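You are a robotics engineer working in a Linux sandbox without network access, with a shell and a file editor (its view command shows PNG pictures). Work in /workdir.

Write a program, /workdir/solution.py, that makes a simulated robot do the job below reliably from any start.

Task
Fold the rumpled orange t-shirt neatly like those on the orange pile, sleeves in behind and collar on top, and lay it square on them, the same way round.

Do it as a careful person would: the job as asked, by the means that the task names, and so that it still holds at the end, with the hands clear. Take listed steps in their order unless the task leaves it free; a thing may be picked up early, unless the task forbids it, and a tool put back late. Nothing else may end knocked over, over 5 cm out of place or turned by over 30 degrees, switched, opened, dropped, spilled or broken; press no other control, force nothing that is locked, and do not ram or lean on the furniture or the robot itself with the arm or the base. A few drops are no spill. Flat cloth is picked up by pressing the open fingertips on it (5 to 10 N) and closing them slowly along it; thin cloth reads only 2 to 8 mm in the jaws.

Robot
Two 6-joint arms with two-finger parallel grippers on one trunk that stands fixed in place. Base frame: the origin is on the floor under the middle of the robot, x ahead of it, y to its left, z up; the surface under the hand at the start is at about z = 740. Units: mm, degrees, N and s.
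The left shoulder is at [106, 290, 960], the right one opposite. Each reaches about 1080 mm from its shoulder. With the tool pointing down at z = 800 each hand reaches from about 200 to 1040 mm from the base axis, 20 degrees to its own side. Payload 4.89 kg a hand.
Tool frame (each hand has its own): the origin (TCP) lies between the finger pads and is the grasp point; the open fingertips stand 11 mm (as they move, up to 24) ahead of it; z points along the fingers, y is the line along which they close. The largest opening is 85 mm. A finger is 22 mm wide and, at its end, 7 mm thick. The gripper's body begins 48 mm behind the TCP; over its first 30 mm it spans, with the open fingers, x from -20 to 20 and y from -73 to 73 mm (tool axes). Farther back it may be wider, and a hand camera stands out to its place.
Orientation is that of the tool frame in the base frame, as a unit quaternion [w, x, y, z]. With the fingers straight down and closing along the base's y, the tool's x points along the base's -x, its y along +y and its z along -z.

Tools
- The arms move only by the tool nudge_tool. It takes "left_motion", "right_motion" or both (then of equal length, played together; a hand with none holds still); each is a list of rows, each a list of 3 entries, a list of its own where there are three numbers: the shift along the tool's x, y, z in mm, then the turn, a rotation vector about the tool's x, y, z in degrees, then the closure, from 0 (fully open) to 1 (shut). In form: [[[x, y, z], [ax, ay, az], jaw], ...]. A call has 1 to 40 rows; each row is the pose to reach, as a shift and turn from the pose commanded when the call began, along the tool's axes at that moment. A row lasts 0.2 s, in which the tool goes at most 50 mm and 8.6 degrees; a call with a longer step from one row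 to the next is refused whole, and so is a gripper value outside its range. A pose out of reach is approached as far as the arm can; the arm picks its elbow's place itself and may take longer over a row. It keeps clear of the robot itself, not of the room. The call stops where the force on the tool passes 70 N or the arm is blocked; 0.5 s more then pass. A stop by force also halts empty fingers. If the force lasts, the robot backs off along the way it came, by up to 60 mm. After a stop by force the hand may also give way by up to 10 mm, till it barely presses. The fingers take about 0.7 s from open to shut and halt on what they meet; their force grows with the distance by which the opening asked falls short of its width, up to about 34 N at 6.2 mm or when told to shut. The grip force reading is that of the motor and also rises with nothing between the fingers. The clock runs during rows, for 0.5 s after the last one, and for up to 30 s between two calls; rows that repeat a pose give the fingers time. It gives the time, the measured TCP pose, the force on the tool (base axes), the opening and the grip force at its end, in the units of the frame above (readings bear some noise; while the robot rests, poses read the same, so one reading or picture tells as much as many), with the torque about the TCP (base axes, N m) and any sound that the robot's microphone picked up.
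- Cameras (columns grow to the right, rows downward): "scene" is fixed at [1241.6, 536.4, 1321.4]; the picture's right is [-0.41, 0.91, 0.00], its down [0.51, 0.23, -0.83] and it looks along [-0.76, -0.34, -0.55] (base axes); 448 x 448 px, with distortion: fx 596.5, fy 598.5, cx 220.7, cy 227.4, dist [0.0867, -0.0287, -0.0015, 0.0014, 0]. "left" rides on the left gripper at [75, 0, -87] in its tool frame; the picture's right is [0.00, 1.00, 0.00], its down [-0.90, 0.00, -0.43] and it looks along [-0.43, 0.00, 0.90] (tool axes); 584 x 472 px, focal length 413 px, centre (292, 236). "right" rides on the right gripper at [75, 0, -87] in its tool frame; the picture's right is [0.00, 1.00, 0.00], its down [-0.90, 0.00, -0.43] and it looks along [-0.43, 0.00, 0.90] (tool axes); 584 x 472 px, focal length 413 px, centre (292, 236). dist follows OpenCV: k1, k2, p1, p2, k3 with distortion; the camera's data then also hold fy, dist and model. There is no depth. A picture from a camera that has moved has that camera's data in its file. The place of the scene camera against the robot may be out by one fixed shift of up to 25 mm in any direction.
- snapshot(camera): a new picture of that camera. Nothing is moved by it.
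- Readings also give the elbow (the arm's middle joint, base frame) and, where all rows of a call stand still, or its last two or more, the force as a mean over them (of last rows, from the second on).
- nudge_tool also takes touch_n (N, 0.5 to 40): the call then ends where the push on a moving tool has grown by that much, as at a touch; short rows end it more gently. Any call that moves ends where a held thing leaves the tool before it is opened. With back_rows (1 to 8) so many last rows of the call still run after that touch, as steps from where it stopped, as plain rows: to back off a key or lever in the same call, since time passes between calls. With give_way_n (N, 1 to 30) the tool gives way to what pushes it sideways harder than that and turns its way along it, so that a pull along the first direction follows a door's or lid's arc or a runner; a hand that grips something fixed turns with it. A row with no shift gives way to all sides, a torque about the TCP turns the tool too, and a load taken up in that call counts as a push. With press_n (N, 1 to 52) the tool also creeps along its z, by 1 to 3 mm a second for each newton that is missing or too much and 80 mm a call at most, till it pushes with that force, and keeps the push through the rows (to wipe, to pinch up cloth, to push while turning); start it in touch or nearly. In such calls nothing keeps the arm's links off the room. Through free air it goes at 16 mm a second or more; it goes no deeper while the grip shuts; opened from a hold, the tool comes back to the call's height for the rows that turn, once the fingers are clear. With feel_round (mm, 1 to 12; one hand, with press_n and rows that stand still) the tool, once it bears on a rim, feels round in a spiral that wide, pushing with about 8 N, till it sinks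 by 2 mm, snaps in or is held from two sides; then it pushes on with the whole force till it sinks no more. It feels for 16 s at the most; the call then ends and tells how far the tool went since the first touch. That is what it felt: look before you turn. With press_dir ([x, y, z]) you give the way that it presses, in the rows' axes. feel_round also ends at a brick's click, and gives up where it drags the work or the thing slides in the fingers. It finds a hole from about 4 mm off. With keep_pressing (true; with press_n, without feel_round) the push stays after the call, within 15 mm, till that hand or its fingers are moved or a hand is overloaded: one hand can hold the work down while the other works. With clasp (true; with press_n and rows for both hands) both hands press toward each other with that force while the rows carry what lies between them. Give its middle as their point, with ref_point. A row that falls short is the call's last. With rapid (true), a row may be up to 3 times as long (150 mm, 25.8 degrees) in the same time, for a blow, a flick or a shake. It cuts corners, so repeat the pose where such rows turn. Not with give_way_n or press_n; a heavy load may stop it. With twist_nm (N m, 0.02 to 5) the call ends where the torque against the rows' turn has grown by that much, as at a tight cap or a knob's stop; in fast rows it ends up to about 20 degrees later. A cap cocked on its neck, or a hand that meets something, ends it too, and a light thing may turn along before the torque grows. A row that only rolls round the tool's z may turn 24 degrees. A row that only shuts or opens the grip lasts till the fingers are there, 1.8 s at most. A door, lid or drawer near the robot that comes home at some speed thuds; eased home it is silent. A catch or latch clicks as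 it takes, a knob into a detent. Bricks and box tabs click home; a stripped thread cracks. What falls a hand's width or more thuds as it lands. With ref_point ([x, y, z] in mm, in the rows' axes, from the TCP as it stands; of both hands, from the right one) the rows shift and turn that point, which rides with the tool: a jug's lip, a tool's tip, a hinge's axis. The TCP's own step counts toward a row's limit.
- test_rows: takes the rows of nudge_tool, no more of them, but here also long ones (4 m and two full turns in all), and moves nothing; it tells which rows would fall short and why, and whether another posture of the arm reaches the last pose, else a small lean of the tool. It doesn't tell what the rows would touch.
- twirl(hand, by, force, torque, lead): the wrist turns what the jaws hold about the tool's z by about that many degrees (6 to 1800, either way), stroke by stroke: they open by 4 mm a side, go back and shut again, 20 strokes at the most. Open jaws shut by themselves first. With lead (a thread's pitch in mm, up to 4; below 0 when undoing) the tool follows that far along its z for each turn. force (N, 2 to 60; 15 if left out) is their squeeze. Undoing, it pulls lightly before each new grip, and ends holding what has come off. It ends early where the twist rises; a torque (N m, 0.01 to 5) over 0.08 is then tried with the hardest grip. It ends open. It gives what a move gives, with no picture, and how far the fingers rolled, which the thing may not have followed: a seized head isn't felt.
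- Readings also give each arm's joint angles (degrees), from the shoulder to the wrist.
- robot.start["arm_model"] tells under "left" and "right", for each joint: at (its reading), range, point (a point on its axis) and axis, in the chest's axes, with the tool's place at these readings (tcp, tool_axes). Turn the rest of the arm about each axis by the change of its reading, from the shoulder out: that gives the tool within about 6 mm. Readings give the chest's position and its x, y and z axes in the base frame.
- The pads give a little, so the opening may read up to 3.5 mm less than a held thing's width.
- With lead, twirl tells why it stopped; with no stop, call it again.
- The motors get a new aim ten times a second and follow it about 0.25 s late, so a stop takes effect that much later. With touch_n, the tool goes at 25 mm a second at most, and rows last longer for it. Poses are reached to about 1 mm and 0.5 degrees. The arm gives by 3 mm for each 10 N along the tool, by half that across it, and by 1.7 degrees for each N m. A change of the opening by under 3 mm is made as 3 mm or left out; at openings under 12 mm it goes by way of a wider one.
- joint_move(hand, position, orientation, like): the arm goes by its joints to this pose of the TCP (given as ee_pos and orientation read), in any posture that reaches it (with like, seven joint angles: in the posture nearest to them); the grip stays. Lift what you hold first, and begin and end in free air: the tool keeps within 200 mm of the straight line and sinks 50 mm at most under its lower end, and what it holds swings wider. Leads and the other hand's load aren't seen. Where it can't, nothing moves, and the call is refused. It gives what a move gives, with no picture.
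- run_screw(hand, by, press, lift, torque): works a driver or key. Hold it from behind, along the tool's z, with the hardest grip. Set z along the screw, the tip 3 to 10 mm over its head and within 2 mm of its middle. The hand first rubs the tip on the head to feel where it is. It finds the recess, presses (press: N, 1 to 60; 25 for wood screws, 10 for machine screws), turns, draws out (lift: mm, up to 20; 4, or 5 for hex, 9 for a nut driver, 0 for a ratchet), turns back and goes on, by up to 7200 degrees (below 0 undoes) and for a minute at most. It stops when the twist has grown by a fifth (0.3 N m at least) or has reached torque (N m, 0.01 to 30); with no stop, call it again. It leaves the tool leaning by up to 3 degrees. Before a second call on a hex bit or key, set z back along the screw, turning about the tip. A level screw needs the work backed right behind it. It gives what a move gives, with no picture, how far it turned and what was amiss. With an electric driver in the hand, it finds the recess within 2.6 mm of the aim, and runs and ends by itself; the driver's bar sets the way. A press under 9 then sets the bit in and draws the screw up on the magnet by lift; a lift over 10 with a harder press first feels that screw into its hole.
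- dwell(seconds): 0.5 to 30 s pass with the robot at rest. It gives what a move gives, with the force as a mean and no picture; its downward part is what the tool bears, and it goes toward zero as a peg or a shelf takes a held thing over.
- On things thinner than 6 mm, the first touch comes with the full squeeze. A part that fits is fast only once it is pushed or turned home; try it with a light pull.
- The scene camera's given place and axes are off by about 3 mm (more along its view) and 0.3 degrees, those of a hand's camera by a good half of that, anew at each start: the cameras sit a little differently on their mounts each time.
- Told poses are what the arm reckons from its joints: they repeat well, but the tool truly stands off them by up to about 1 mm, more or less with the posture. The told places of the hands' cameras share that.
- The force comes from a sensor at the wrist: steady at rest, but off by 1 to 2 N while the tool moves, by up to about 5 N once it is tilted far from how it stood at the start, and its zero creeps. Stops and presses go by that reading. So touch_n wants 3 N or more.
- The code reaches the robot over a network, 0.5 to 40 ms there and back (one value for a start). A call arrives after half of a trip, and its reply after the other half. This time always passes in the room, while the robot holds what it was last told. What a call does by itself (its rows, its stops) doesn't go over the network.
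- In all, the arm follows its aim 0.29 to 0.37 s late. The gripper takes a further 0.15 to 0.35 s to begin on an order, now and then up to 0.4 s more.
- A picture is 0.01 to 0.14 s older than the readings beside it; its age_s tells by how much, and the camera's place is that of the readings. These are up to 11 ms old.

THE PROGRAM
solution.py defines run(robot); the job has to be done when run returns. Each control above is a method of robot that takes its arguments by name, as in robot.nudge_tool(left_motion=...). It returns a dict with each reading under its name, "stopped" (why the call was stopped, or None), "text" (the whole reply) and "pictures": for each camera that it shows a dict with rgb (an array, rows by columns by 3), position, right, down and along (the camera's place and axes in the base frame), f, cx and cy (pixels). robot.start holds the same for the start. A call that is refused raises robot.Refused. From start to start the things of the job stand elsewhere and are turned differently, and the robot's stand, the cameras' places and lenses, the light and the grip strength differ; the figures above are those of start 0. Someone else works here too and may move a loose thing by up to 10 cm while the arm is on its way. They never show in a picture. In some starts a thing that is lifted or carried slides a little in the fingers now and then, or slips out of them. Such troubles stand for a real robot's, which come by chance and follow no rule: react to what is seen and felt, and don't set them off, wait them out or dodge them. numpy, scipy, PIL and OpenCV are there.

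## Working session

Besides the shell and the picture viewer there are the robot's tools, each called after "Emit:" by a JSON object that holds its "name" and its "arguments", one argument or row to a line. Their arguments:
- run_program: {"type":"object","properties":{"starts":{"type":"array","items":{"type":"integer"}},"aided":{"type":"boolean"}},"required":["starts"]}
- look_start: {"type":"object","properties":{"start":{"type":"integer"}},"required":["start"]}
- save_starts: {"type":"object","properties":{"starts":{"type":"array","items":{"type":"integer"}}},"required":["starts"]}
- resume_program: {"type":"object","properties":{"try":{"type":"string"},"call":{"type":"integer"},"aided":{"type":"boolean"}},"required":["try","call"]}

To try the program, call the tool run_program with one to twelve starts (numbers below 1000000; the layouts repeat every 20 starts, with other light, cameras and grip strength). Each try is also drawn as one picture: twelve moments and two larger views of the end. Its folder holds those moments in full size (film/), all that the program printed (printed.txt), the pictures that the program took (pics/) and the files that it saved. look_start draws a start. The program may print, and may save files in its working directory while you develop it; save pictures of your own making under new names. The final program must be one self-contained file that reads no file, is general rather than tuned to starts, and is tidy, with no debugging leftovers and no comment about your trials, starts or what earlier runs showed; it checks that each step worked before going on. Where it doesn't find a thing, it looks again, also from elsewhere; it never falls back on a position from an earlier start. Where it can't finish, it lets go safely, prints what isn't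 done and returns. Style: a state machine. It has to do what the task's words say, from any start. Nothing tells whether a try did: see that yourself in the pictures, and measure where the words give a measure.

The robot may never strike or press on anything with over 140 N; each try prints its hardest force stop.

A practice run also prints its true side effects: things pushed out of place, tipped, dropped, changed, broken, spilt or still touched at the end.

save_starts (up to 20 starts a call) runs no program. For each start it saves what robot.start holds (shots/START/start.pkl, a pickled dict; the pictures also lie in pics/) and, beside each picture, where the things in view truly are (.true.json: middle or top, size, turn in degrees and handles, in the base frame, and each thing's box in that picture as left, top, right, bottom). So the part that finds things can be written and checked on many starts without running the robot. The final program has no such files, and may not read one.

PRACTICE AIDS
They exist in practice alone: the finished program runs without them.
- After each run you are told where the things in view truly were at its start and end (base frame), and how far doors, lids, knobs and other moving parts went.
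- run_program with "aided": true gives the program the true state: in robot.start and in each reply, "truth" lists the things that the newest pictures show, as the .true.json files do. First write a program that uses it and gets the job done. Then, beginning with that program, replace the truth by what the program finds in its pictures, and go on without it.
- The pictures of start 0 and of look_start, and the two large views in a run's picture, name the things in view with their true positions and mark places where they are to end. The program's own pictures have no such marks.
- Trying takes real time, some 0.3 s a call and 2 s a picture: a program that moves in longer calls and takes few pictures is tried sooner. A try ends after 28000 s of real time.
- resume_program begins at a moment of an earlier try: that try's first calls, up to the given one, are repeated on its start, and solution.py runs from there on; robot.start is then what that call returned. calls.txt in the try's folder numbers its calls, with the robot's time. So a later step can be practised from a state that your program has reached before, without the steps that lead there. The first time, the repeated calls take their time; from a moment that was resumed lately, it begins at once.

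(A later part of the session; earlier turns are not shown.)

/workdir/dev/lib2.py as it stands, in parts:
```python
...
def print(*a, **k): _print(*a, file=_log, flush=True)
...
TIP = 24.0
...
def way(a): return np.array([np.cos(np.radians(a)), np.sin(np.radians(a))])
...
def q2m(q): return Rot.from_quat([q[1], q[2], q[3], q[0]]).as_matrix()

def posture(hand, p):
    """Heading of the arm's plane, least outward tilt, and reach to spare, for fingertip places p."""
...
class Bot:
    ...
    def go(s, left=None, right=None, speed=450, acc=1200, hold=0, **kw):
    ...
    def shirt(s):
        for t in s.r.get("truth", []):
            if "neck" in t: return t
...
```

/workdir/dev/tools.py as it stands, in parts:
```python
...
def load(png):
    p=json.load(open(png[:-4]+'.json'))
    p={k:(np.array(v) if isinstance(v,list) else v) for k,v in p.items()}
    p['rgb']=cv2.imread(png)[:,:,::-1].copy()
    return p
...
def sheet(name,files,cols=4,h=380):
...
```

```bash
cd /workdir/dev; cut -c1-330 ../runs/013_start13/log.txt; python3 -c "
from tools import *
sheet('s',[sorted(glob.glob('/workdir/runs/013_start%d/pics/*right.png'%k))[-1] for k in (14,2,16)],cols=3,h=400)"
```

```text
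0 0 180 [384, -37] right hand would fall short: row 1, 2 (row 1: joint 3 at its end (1 is at the shoulder); short by 30.0 mm and 8.0 degrees; another posture of the arm reaches the last pose)
0 0 0 [384, -37] right hand would fall short: row 1 (row 1: joint 3 at its end (1 is at the shoulder); short by 25.0 mm and 4.0 degrees; another posture of the arm reaches the last pose)
1 0 180 [101, 20] left hand would fall short: row 2, 3, 4 (row 2: the arm would meet the other arm; short by 136.0 mm and 13.0 degrees; another posture of the arm reaches the last pose) | right hand would fall short: row 1, 2, 3, 4, 6, 7, 8, 9 (row 1: joint 6 at its end (1 is at the shoulder); short by 74.0 mm and 27.0 degrees; 
1 0 0 [101, 20] left hand would fall short: row 2 (row 2: the arm would meet the other arm; short by 165.0 mm and 15.0 degrees; another posture of the arm reaches the last pose)
3 0 180 [58, 348] left hand would fall short: row 2 (row 2: the arm would meet the other arm; short by 103.0 mm and 14.0 degrees; another posture of the arm reaches the last pose) | right hand would fall short: row 1, 2, 7 (row 1: joint 6 at its end (1 is at the shoulder); short by 19.0 mm and 12.0 degrees; another posture of th
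3 0 0 [58, 348] left hand would fall short: row 2, 3 (row 2: the arm would meet the other arm; short by 107.0 mm and 14.0 degrees; another posture of the arm reaches the last pose) | right hand would fall short: row 3, 7 (row 3: the arm would meet the other arm; short by 107.0 mm and 0.0 degrees; another posture of the arm reach
4 0 180 [71, 48] left hand would fall short: row 2, 3, 5 (row 2: the arm would meet the other arm; short by 182.0 mm and 19.0 degrees; another posture of the arm reaches the last pose) | right hand would fall short: row 1, 2, 3, 4, 6, 7, 8, 9 (row 1: joint 6 at its end (1 is at the shoulder); short by 62.0 mm and 23.0 degrees; a
4 0 0 [71, 48] left hand would fall short: row 1, 5 (row 1: the arm would meet the other arm; short by 11.0 mm and 0.0 degrees; another posture of the arm reaches the last pose) | right hand would fall short: row 1, 6 (row 1: the arm would meet the other arm; short by 26.0 mm and 3.0 degrees; another posture of the arm reaches t
5 0 180 [83, 128] left hand would fall short: row 1, 2, 5 (row 1: the arm would meet the other arm; short by 20.0 mm and 0.0 degrees; no clear posture reaches the last pose from here; it does with the tool turned by [-15.0, -2.0, 0.0] degrees about the base axes) | right hand would fall short: row 1, 2, 5, 8, 9 (row 1: joint 6 a
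5 0 0 [83, 128] left hand would fall short: row 1, 5 (row 1: the arm would meet the other arm; short by 26.0 mm and 1.0 degrees; no clear posture reaches the last pose from here; it does with the tool turned by [-15.0, -2.0, 0.0] degrees about the base axes) | right hand would fall short: row 1, 5 (row 1: the arm would meet the 
6 0 180 [112, 88] left hand would fall short: row 4, 5, 6 (row 4: the arm would meet the other arm; short by 39.0 mm and 1.0 degrees; another posture of the arm reaches the last pose) | right hand would fall short: row 4, 5, 6 (row 4: the arm would meet the other arm; short by 37.0 mm and 4.0 degrees; another posture of the arm 
6 0 0 [112, 88] left hand would fall short: row 4, 5, 6 (row 4: the arm would meet the other arm; short by 39.0 mm and 1.0 degrees; another posture of the arm reaches the last pose) | right hand would fall short: row 4, 5, 6 (row 4: the arm would meet the other arm; short by 37.0 mm and 4.0 degrees; another posture of the arm re
7 0 180 [115, 141] right hand would fall short: row 4, 5, 6, 7 (row 4: joint 6 at its end (1 is at the shoulder); short by 39.0 mm and 2.0 degrees; another posture of the arm reaches the last pose)
7 0 0 [115, 141] every row is in reach
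8 0 180 [-5, 335] left hand would fall short: row 2 (row 2: the arm would meet the other arm; short by 148.0 mm and 24.0 degrees; another posture of the arm reaches the last pose) | right hand would fall short: row 1, 2, 8, 9 (row 1: joint 6 at its end (1 is at the shoulder); short by 4.0 mm and 3.0 degrees; another posture of t
8 0 0 [-5, 335] left hand would fall short: row 1, 2 (row 1: the arm would meet the other arm; short by 123.0 mm and 5.0 degrees; another posture of the arm reaches the last pose) | right hand would fall short: row 1, 2, 8, 9 (row 1: the arm would meet the other arm; short by 59.0 mm and 5.0 degrees; another posture of the arm r
9 0 180 [4, 232] left hand would fall short: row 1, 2, 3 (row 1: the arm would meet the other arm; short by 57.0 mm and 3.0 degrees; no clear posture reaches the last pose from here; it does with the tool turned by [-5.0, 14.0, 0.0] degrees about the base axes) | right hand would fall short: row 1, 2, 3, 8, 9 (row 1: the arm wou
9 0 0 [4, 232] left hand would fall short: row 1, 2, 3 (row 1: the arm would meet the other arm; short by 83.0 mm and 4.0 degrees; no clear posture reaches the last pose from here; it does with the tool turned by [-5.0, 14.0, 0.0] degrees about the base axes) | right hand would fall short: row 1, 3, 8, 9 (row 1: the arm would me
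10 0 180 [136, 131] left hand would fall short: row 4, 5, 6 (row 4: the arm would meet the other arm; short by 88.0 mm and 2.0 degrees; another posture of the arm reaches the last pose) | right hand would fall short: row 5, 6 (row 5: joint 6 at its end (1 is at the shoulder); short by 96.0 mm and 1.0 degrees; another posture of 
10 0 0 [136, 131] left hand would fall short: row 4, 5, 6 (row 4: the arm would meet the other arm; short by 88.0 mm and 2.0 degrees; another posture of the arm reaches the last pose) | right hand would fall short: row 6 (row 6: the arm would meet the other arm; short by 65.0 mm and 0.0 degrees; another posture of the arm reache
11 0 180 [43, 39] left hand would fall short: row 2, 3, 5 (row 2: the arm would meet the other arm; short by 180.0 mm and 20.0 degrees; another posture of the arm reaches the last pose) | right hand would fall short: row 1, 2, 3, 6, 7, 8, 9 (row 1: joint 6 at its end (1 is at the shoulder); short by 60.0 mm and 22.0 degrees; ano
11 0 0 [43, 39] left hand would fall short: row 1, 2, 5 (row 1: the arm would meet the other arm; short by 24.0 mm and 1.0 degrees; another posture of the arm reaches the last pose) | right hand would fall short: row 1, 2, 6 (row 1: the arm would meet the other arm; short by 37.0 mm and 5.0 degrees; another posture of the arm re
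12 0 180 [81, 252] left hand would fall short: row 1, 3, 4, 5 (row 1: the arm would meet the other arm; short by 56.0 mm and 3.0 degrees; another posture of the arm reaches the last pose) | right hand would fall short: row 1, 2, 4, 5, 7, 8 (row 1: the arm would meet the other arm; short by 41.0 mm and 20.0 degrees; another postu
12 0 0 [81, 252] left hand would fall short: row 1, 3, 4, 5 (row 1: the arm would meet the other arm; short by 70.0 mm and 3.0 degrees; another posture of the arm reaches the last pose) | right hand would fall short: row 1, 4, 5, 7, 8 (row 1: the arm would meet the other arm; short by 52.0 mm and 4.0 degrees; another posture of 
13 0 180 [120, 267] left hand would fall short: row 3, 4, 5, 6, 7 (row 3: the arm would meet the other arm; short by 108.0 mm and 3.0 degrees; another posture of the arm reaches the last pose) | right hand would fall short: row 2, 3, 4, 5, 6, 7, 8 (row 2: joint 6 at its end (1 is at the shoulder); short by 23.0 mm and 1.0 degree
13 0 0 [120, 267] left hand would fall short: row 3, 4, 5, 6 (row 3: the arm would meet the other arm; short by 108.0 mm and 3.0 degrees; another posture of the arm reaches the last pose) | right hand would fall short: row 5 (row 5: the arm would meet the other arm; short by 55.0 mm and 0.0 degrees; another posture of the arm re
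17 0 180 [113, 318] left hand would fall short: row 2 (row 2: the arm would meet the other arm; short by 52.0 mm and 6.0 degrees; another posture of the arm reaches the last pose) | right hand would fall short: row 2, 3, 4, 5, 6, 7, 8, 9 (row 2: joint 6 at its end (1 is at the shoulder); short by 59.0 mm and 4.0 degrees; another
17 0 0 [113, 318] left hand would fall short: row 2 (row 2: the arm would meet the other arm; short by 53.0 mm and 6.0 degrees; another posture of the arm reaches the last pose) | right hand would fall short: row 2 (row 2: the arm would meet the other arm; short by 37.0 mm and 1.0 degrees; another posture of the arm reaches the 
18 0 180 [76, 215] left hand would fall short: row 3 (row 3: the arm would meet the other arm; short by 94.0 mm and 3.0 degrees; no clear posture reaches the last pose from here; it does with the tool turned by [-4.0, -14.0, 0.0] degrees about the base axes) | right hand would fall short: row 3, 4, 5, 6, 7, 8 (row 3: joint 6 at 
18 0 0 [76, 215] left hand would fall short: row 3 (row 3: the arm would meet the other arm; short by 94.0 mm and 3.0 degrees; no clear posture reaches the last pose from here; it does with the tool turned by [-4.0, -14.0, 0.0] degrees about the base axes) | right hand would fall short: row 3 (row 3: the arm would meet the other
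19 0 180 [66, 212] left hand would fall short: row 3, 4 (row 3: the arm would meet the other arm; short by 43.0 mm and 0.0 degrees; no clear posture reaches the last pose from here; it does with the tool turned by [-5.0, 14.0, 0.0] degrees about the base axes) | right hand would fall short: row 1, 2, 3, 4, 7, 8 (row 1: joint 6 a
19 0 0 [66, 212] left hand would fall short: row 1, 3, 4 (row 1: the arm would meet the other arm; short by 61.0 mm and 3.0 degrees; no clear posture reaches the last pose from here; it does with the tool turned by [-5.0, 14.0, 0.0] degrees about the base axes) | right hand would fall short: row 1, 3, 4, 7, 8 (row 1: the arm wou
dict_keys(['stopped', 'text', 'left hand would fall short', 'right hand would fall short', 'truth', 'pictures'])
```

View /workdir/pics/s.png

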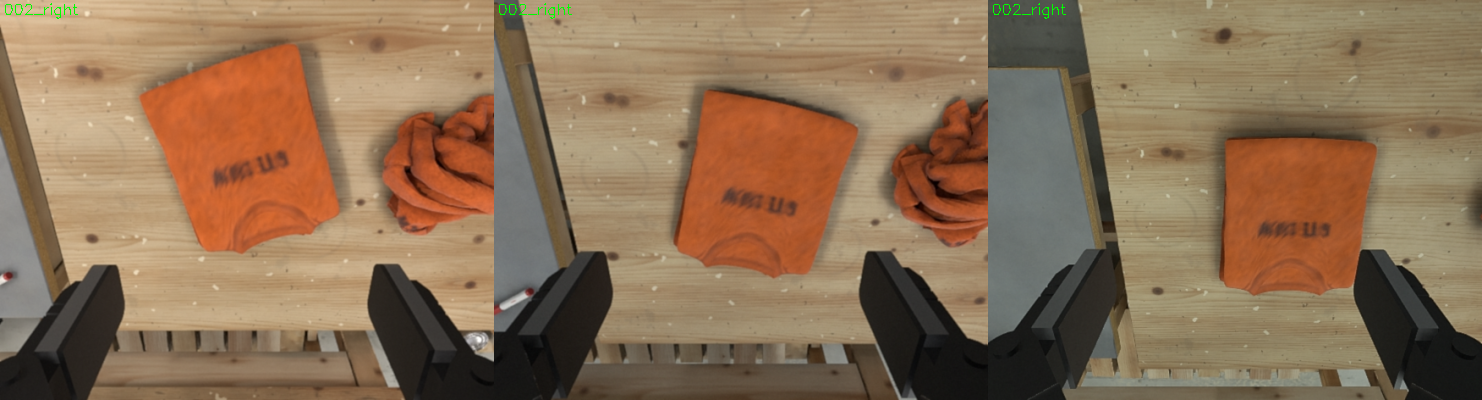

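```bash
cd /workdir/dev; cat > arm.py <<'EOF'
import numpy as np
from scipy.spatial.transform import Rotation as Rot
SIDE={"left":1.0,"right":-1.0}
DOWN=np.array([[-1.0,0,0],[0,1,0],[0,0,-1]]); TIP=24.0
def dot(a,b): return (a*b).sum(-1)
def links(hand,p,R):
    """p: TCP (n,3), R (n,3,3). Returns capsule ends (n,k,2,3), stretch, joint6, joint7."""
    m=np.array([1,SIDE[hand],1.0]); base=np.array([60,420,960.])
    p=p*m; x=R[:,:,0]*m; z=R[:,:,2]*m
    W=p-242*z; rel=W-base
    psi=np.arctan2(rel[:,1],rel[:,0])+np.arcsin(np.clip(134/np.hypot(rel[:,0],rel[:,1]),0,1))
    o=0*psi; l=np.c_[-np.sin(psi),np.cos(psi),o]; r=np.c_[np.cos(psi),np.sin(psi),o]; up=np.array([0,0,1.])
    a=np.cross(z,l); a/=np.linalg.norm(a,axis=1)[:,None]
    P=W-100*a; u,v=dot(P-base,r),P[:,2]-960; d=np.hypot(u,v)
    e=np.arctan2(v,u)+np.arccos(np.clip((d*d+425**2-392**2)/(2*425*d),-1,1))
    E=base+425*(np.cos(e)[:,None]*r+np.sin(e)[:,None]*up)
    cam=p+75*x-87*z
    C=[(base-138*l,E-138*l),(E-147*l,E-27*l),(E-7*l,P+127*l),(P+137*l,P-3*l),(P-20*a,W),(W-20*z,W+170*z),(p-50*z,p+10*z),(cam,cam-25*z)]
    q6=np.degrees(np.arccos(-dot(z,l))); q7=np.degrees(np.arctan2(dot(np.cross(a,-x),-z),dot(a,-x)))
    return np.array(C).transpose(2,0,1,3)*m,d,q6,q7
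RAD=np.array([50,55,38,40,40,42,25,25.])
def gap(CL,CR,detail=False):
    t=np.linspace(0,1,9)[:,None]
    P=CL[:,:,0,None]+t*(CL[:,:,1,None]-CL[:,:,0,None])
    A=CR[:,None,None,:,0]; D=CR[:,None,None,:,1]-A; Q=P[:,:,:,None]-A
    f=np.clip(dot(Q,D)/dot(D,D),0,1)
    g=np.linalg.norm(Q-f[...,None]*D,axis=-1).min(2)-RAD[:,None]-RAD
    return g if detail else g.min((1,2))
EOF
cat > e6.py <<'EOF'
def job(b):
    rng = np.random.default_rng(int(b.shirt()["centre"][0])); out = []
    for i in range(9):
        s = rng.uniform([650, -550, 930], [950, -150, 1250])
        while posture("right", s)[2] < 40: s[0] -= 20
        b.go(left=W((450, 300), 1100))
        b.go(right=W(s[:2], s[2], yaw=rng.uniform(20, 120), roll=rng.uniform(-30, 30), pitch=rng.uniform(-15, 0), w=0))
        pr, Rr = np.array(b.r["right_ee_pos"]), q2m(b.r["right_orientation"])
        for j in range(3):
            a = np.array([s[0] - rng.uniform(200, 330), s[1] + 380, s[2] + rng.uniform(-30, 30)])
            b.go(left=W(a[:2], a[2], yaw=rng.choice([90, 90, -90]) + rng.uniform(-20, 20), roll=0, pitch=0, w=0))
            pl, Rl = np.array(b.r["left_ee_pos"]), q2m(b.r["left_orientation"])
            for k in range(2):
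                t = Rot.from_rotvec(np.array([-0.8, -0.6, 0]) * rng.uniform(0, 60) * k, degrees=True).as_matrix()
                d = np.array([rng.uniform(-30, 120), -450, 0])
                rows = [[[0, 0, 0], Rot.from_matrix(Rl.T @ t @ Rl).as_rotvec(degrees=True).tolist(), 1], [(Rl.T @ d).tolist(), Rot.from_matrix(Rl.T @ t @ Rl).as_rotvec(degrees=True).tolist(), 1]]
                r = b.robot.test_rows(left_motion=rows)
                out.append((pr, Rr, pl, t @ Rl, d, r["text"]))
    pickle.dump(out, open("coll.pkl", "wb"))
EOF
cat lib2.py e6.py > ../solution.py
```

```text
(no output)
```

Emit:
{"name": "run_program", "arguments": {
  "starts": [13,17,6,18],
  "aided": true
}}

```text
start 13: the program ran to its end; ended at 102 s after 99 calls; force stops 0; side effects: none; picture: runs/014_start13/film.png
truly, at the start (base frame, mm): orange t-shirt middle [614.0, -75.0, 781.0], its own corners (two of the hem, then the upper outer ends) [[501.0, 12.0, 742.0], [621.0, -58.0, 741.0], [507.0, -119.0, 743.0], [576.0, 22.0, 741.0]], the middle of its top edge [743.0, -132.0, 749.0], 13% lying open; folded orange t-shirt middle [592.0, -372.0, 769.0], turned -95.0 degrees; folded orange t-shirt middle [608.0, -386.0, 749.0], turned -97.0 degrees
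truly, at the end (base frame, mm): orange t-shirt middle [614.0, -75.0, 781.0], its own corners (two of the hem, then the upper outer ends) [[501.0, 12.0, 742.0], [621.0, -58.0, 741.0], [507.0, -119.0, 743.0], [576.0, 22.0, 741.0]], the middle of its top edge [743.0, -132.0, 749.0], 13% lying open; folded orange t-shirt middle [592.0, -372.0, 769.0], turned -95.0 degrees
sim 101.6 real 161

start 17: the program ran to its end; ended at 97 s after 99 calls; force stops 0; side effects: none; picture: runs/014_start17/film.png
truly, at the start (base frame, mm): orange t-shirt middle [628.0, -61.0, 781.0], its own corners (two of the hem, then the upper outer ends) [[521.0, 33.0, 742.0], [636.0, -45.0, 741.0], [519.0, -98.0, 743.0], [596.0, 39.0, 741.0]], the middle of its top edge [753.0, -125.0, 749.0], 13% lying open; folded orange t-shirt middle [545.0, -388.0, 769.0], turned -93.0 degrees; folded orange t-shirt middle [562.0, -400.0, 749.0], turned -96.0 degrees
truly, at the end (base frame, mm): orange t-shirt middle [628.0, -61.0, 781.0], its own corners (two of the hem, then the upper outer ends) [[521.0, 33.0, 742.0], [636.0, -45.0, 741.0], [519.0, -98.0, 743.0], [596.0, 39.0, 741.0]], the middle of its top edge [753.0, -125.0, 749.0], 13% lying open
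sim 97.1 real 156

start 6: the program ran to its end; ended at 93 s after 99 calls; force stops 0; side effects: none; picture: runs/014_start6/film.png
truly, at the start (base frame, mm): orange t-shirt middle [548.0, 1.0, 781.0], its own corners (two of the hem, then the upper outer ends) [[429.0, 81.0, 742.0], [553.0, 19.0, 741.0], [443.0, -49.0, 743.0], [503.0, 97.0, 741.0]], the middle of its top edge [680.0, -46.0, 749.0], 13% lying open; folded orange t-shirt middle [755.0, -335.0, 769.0], turned -103.0 degrees; folded orange t-shirt middle [768.0, -342.0, 749.0], turned -106.0 degrees
truly, at the end (base frame, mm): orange t-shirt middle [548.0, 1.0, 781.0], its own corners (two of the hem, then the upper outer ends) [[429.0, 81.0, 742.0], [553.0, 19.0, 741.0], [443.0, -49.0, 743.0], [503.0, 97.0, 741.0]], the middle of its top edge [680.0, -46.0, 749.0], 13% lying open; folded orange t-shirt middle [755.0, -335.0, 769.0], turned -103.0 degrees; folded orange t-shirt middle [768.0, -342.0, 749.0], turned -106.0 degrees
sim 92.8 real 164

start 18: the program ran to its end; ended at 102 s after 99 calls; force stops 0; side effects: none; picture: runs/014_start18/film.png
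truly, at the start (base frame, mm): orange t-shirt middle [737.0, -140.0, 781.0], its own corners (two of the hem, then the upper outer ends) [[627.0, -50.0, 742.0], [744.0, -123.0, 741.0], [629.0, -180.0, 743.0], [702.0, -42.0, 741.0]], the middle of its top edge [864.0, -200.0, 749.0], 13% lying open; folded orange t-shirt middle [642.0, -439.0, 769.0], turned -105.0 degrees; folded orange t-shirt middle [654.0, -444.0, 749.0], turned -108.0 degrees
truly, at the end (base frame, mm): orange t-shirt middle [737.0, -140.0, 781.0], its own corners (two of the hem, then the upper outer ends) [[627.0, -50.0, 742.0], [744.0, -123.0, 741.0], [629.0, -180.0, 743.0], [702.0, -42.0, 741.0]], the middle of its top edge [864.0, -200.0, 749.0], 13% lying open; folded orange t-shirt middle [642.0, -439.0, 769.0], turned -105.0 degrees; folded orange t-shirt middle [654.0, -444.0, 749.0], turned -108.0 degrees
sim 101.6 real 167
```

```bash
cd /workdir/dev; python3 -c "
from arm import *
import pickle,re,glob
N='up el fo w1 w2 gr fi cam'.split()
res={}
for f in glob.glob('../runs/014_*/coll.pkl'):
  for pr,Rr,pl,Rl,d,t in pickle.load(open(f,'rb')):
    CR=links('right',pr[None],Rr[None])[0]
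    m=re.search(r'row (\d): the arm would meet the other arm; short by ([\d.]+) mm and ([\d.]+)',t)
    if m and m[1]=='2':
        p=pl+d*(1-float(m[2])/np.linalg.norm(d)); CL,s,_,_=links('left',p[None],Rl[None])
        g=gap(CL,CR,True)[0]; i,j=np.unravel_index(g.argmin(),g.shape)
        res.setdefault(N[i]+'-'+N[j],[]).append(int(g.min()))
    elif 'every' in t:
        P=pl+d*np.linspace(0,1,20)[:,None]; CL=links('left',P,np.tile(Rl,(20,1,1)))[0]
        res.setdefault('free',[]).append(int(gap(CL,np.tile(CR,(20,1,1,1))).min()))
    else: res.setdefault('other',[]).append(t[30:70])
for k,v in res.items(): print(k,sorted(v) if k!='other' else (len(v),set(v)))
"
```

```text
other (126, {'w 2 (row 2: joint 3 at its end (1 is at '})
free [6, 6, 7, 10, 19, 20, 23, 24, 25, 25, 25, 28, 37, 38, 45, 46, 46, 46, 48, 50, 50, 63, 65, 68, 71, 72, 73, 78, 78, 81, 82, 83, 84, 95, 122]
gr-el [8, 21, 27, 34, 34, 36, 37, 38, 38, 42, 49]
cam-w2 [-16, -11, -11, -5, -4, -4, -2, -1, 0, 0, 0, 1, 4, 4, 4, 5, 5]
cam-el [15, 16, 42, 43]
gr-w1 [-4, -3, -3, -2]
gr-w2 [-3, 0, 1, 2, 3, 4, 18]
gr-fo [0, 1, 2]
w1-el [15]
w2-el [14, 18, 42]
cam-w1 [-13, -2]
gr-up [31, 39, 39]
```

```bash
cd /workdir/dev; sed -i 's/RAD=np.array(\[50,55,38,40,40,42,25,25.\])/RAD=np.array([88,95,38,40,40,42,25,25.])/' arm.py; cat > t2.py <<'EOF'
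from arm import *
import itertools,sys
src=open('lib2.py').read(); exec(src[src.index('HANDS ='):src.index('KEYS =')])
PILES = {0:(722,-2,-98),1:(835,-235,-90),3:(567,-387,-79),4:(825,-280,-90),5:(763,-268,-81),6:(755,-335,-103),7:(700,-374,-106),8:(640,-387,-68),9:(730,-335,-70),10:(701,-354,-107),11:(845,-300,-90),12:(667,-287,-71),13:(592,-372,-95),17:(545,-388,-93),18:(642,-439,-105),19:(711,-283,-72),16:(795,-490,-95)}
def cands(h,p,yaw):
    hd=np.radians(posture(h,p)[0]); r=np.array([np.cos(hd),np.sin(hd),0]); l=np.array([-r[1],r[0],0])
    G=np.array(list(itertools.product(range(-10,91,10),range(-50,51,10))),float)
    R=(Rot.from_rotvec(-G[:,:1]*l+G[:,1:]*r,degrees=True)*Rot.from_euler('z',yaw,degrees=True)*Rot.from_matrix(DOWN)).as_matrix()
    C,d,q6,q7=links(h,p-24*R[:,:,2],R)
    ok=(d<810)&(q6<160)&(q6>20)&(abs(q7)<172)&(np.hypot(*G.T)<(35 if p[2]<830 else 60 if p[2]<900 else 95))
    return G[ok],C[ok]
for k,(cx,cy,yaw) in PILES.items():
    A,B=way(yaw+90),way(yaw+180); c=np.array([cx,cy]); out=[]
    for t,z in ((63,500),(-30,400),(-120,286),(0,160),(133,14)):
        GL,CL=cands('left',np.r_[c-170*A+t*B,779+z],yaw+180); GR,CR=cands('right',np.r_[c+125*A+t*B,779+z],yaw+180)
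        if not len(GL) or not len(GR): out.append('   unreachable '+('L' if not len(GL) else 'R')); continue
        i,j=[x.ravel() for x in np.meshgrid(range(len(GL)),range(len(GR)))]
        g=gap(CL[i],CR[j]); cost=np.hypot(*GL[i].T)**2+np.hypot(*GR[j].T)**2+1e4*np.maximum(0,15-g)
        n=cost.argmin(); out.append('L%3d%4d R%3d%4d g%3d'%(*GL[i[n]],*GR[j[n]],g[n]))
    print('%2d'%k,' | '.join(out))
EOF
time python3 t2.py
```

```text
 0 L  0   0 R 40   0 g 22 | L  0   0 R 20   0 g 56 | L  0   0 R  0   0 g 57 | L  0   0 R  0   0 g 85 | L  0   0 R 10  10 g136
 1 L 30   0 R 40  20 g 52 | L 30   0 R 30   0 g 40 | L 30   0 R 20   0 g 15 | L 10   0 R 10   0 g 30 | L  0   0 R 10   0 g 55
 3 L 30   0 R 10  10 g 17 | L 30 -10 R 10   0 g 15 | L 40 -10 R 10   0 g 41 | L 10   0 R  0   0 g 16 | L  0   0 R  0   0 g 58
 4 L 30 -10 R 40  10 g 18 | L 30 -20 R 30   0 g 17 | L 40 -10 R 10  10 g 27 | L 10   0 R 10   0 g 19 | L  0   0 R 10   0 g 52
 5 L 30   0 R 30   0 g 25 | L 30 -10 R 20   0 g 22 | L 40 -10 R 10   0 g 16 | L 10   0 R 10   0 g 29 | L  0   0 R  0   0 g 39
 6 L 30   0 R 30   0 g 64 | L 30   0 R 10   0 g 32 | L 30 -10 R  0  10 g 20 | L 10   0 R  0   0 g 19 | L  0   0 R  0   0 g 68
 7 L 30   0 R 20   0 g 79 | L 30   0 R 10   0 g 24 | L 30 -10 R  0  10 g 18 | L  0 -10 R  0   0 g 63 | L  0   0 R  0   0 g 94
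 8 L 40 -20 R 10  10 g 29 | L 50 -10 R 10   0 g 18 | L 70   0 R 10   0 g 41 | L 20   0 R  0   0 g 18 | L  0   0 R  0   0 g 27
 9 L 40 -10 R 20  10 g 28 | L 40 -20 R 10  10 g 32 | L 60 -10 R 10   0 g 16 | L 20   0 R 10   0 g 22 | L  0   0 R  0   0 g 17
10 L 30   0 R 20   0 g 79 | L 20 -20 R  0   0 g 29 | L 20 -20 R  0   0 g 55 | L  0   0 R  0   0 g 35 | L  0   0 R  0   0 g 99
11 L 40   0 R 40  10 g 38 | L 40   0 R 30   0 g 31 | L 50 -10 R 20   0 g 38 | L 20 -10 R 10   0 g 46 | L  0   0 R 10   0 g 51
12 L 20 -20 R 10  10 g 28 | L 30 -10 R 10  10 g 27 | L 30 -30 R  0   0 g 53 | L  0 -10 R  0  10 g 28 | L  0   0 R  0   0 g 48
13 L 20   0 R 10   0 g 36 | L 20 -10 R  0  10 g 20 | L 30 -10 R 10   0 g 37 | L  0   0 R  0   0 g 27 | L  0   0 R  0   0 g 94
17 L 20   0 R 10   0 g 24 | L 20 -10 R 10   0 g 29 | L 30 -10 R 10   0 g 22 | L  0 -10 R  0   0 g 51 | L  0   0 R  0   0 g 75
18 L 30 -10 R 10   0 g 37 | L 30 -10 R 10   0 g 27 | L 40 -10 R 10   0 g 24 | L 10   0 R  0   0 g 25 | L  0   0 R  0   0 g 96
19 L 30   0 R 20  10 g 21 | L 30 -10 R 10  10 g 22 | L 40 -10 R 10   0 g 31 | L 10 -10 R  0   0 g 37 | L  0   0 R  0   0 g 40
16 L 60 -10 R 30   0 g 44 | L 80 -10 R 20  20 g 28 |    unreachable L | L 40 -10 R 10   0 g 33 | L 10   0 R  0   0 g 17
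real	0m28.271s
user	0m22.001s
sys	0m6.426s
```

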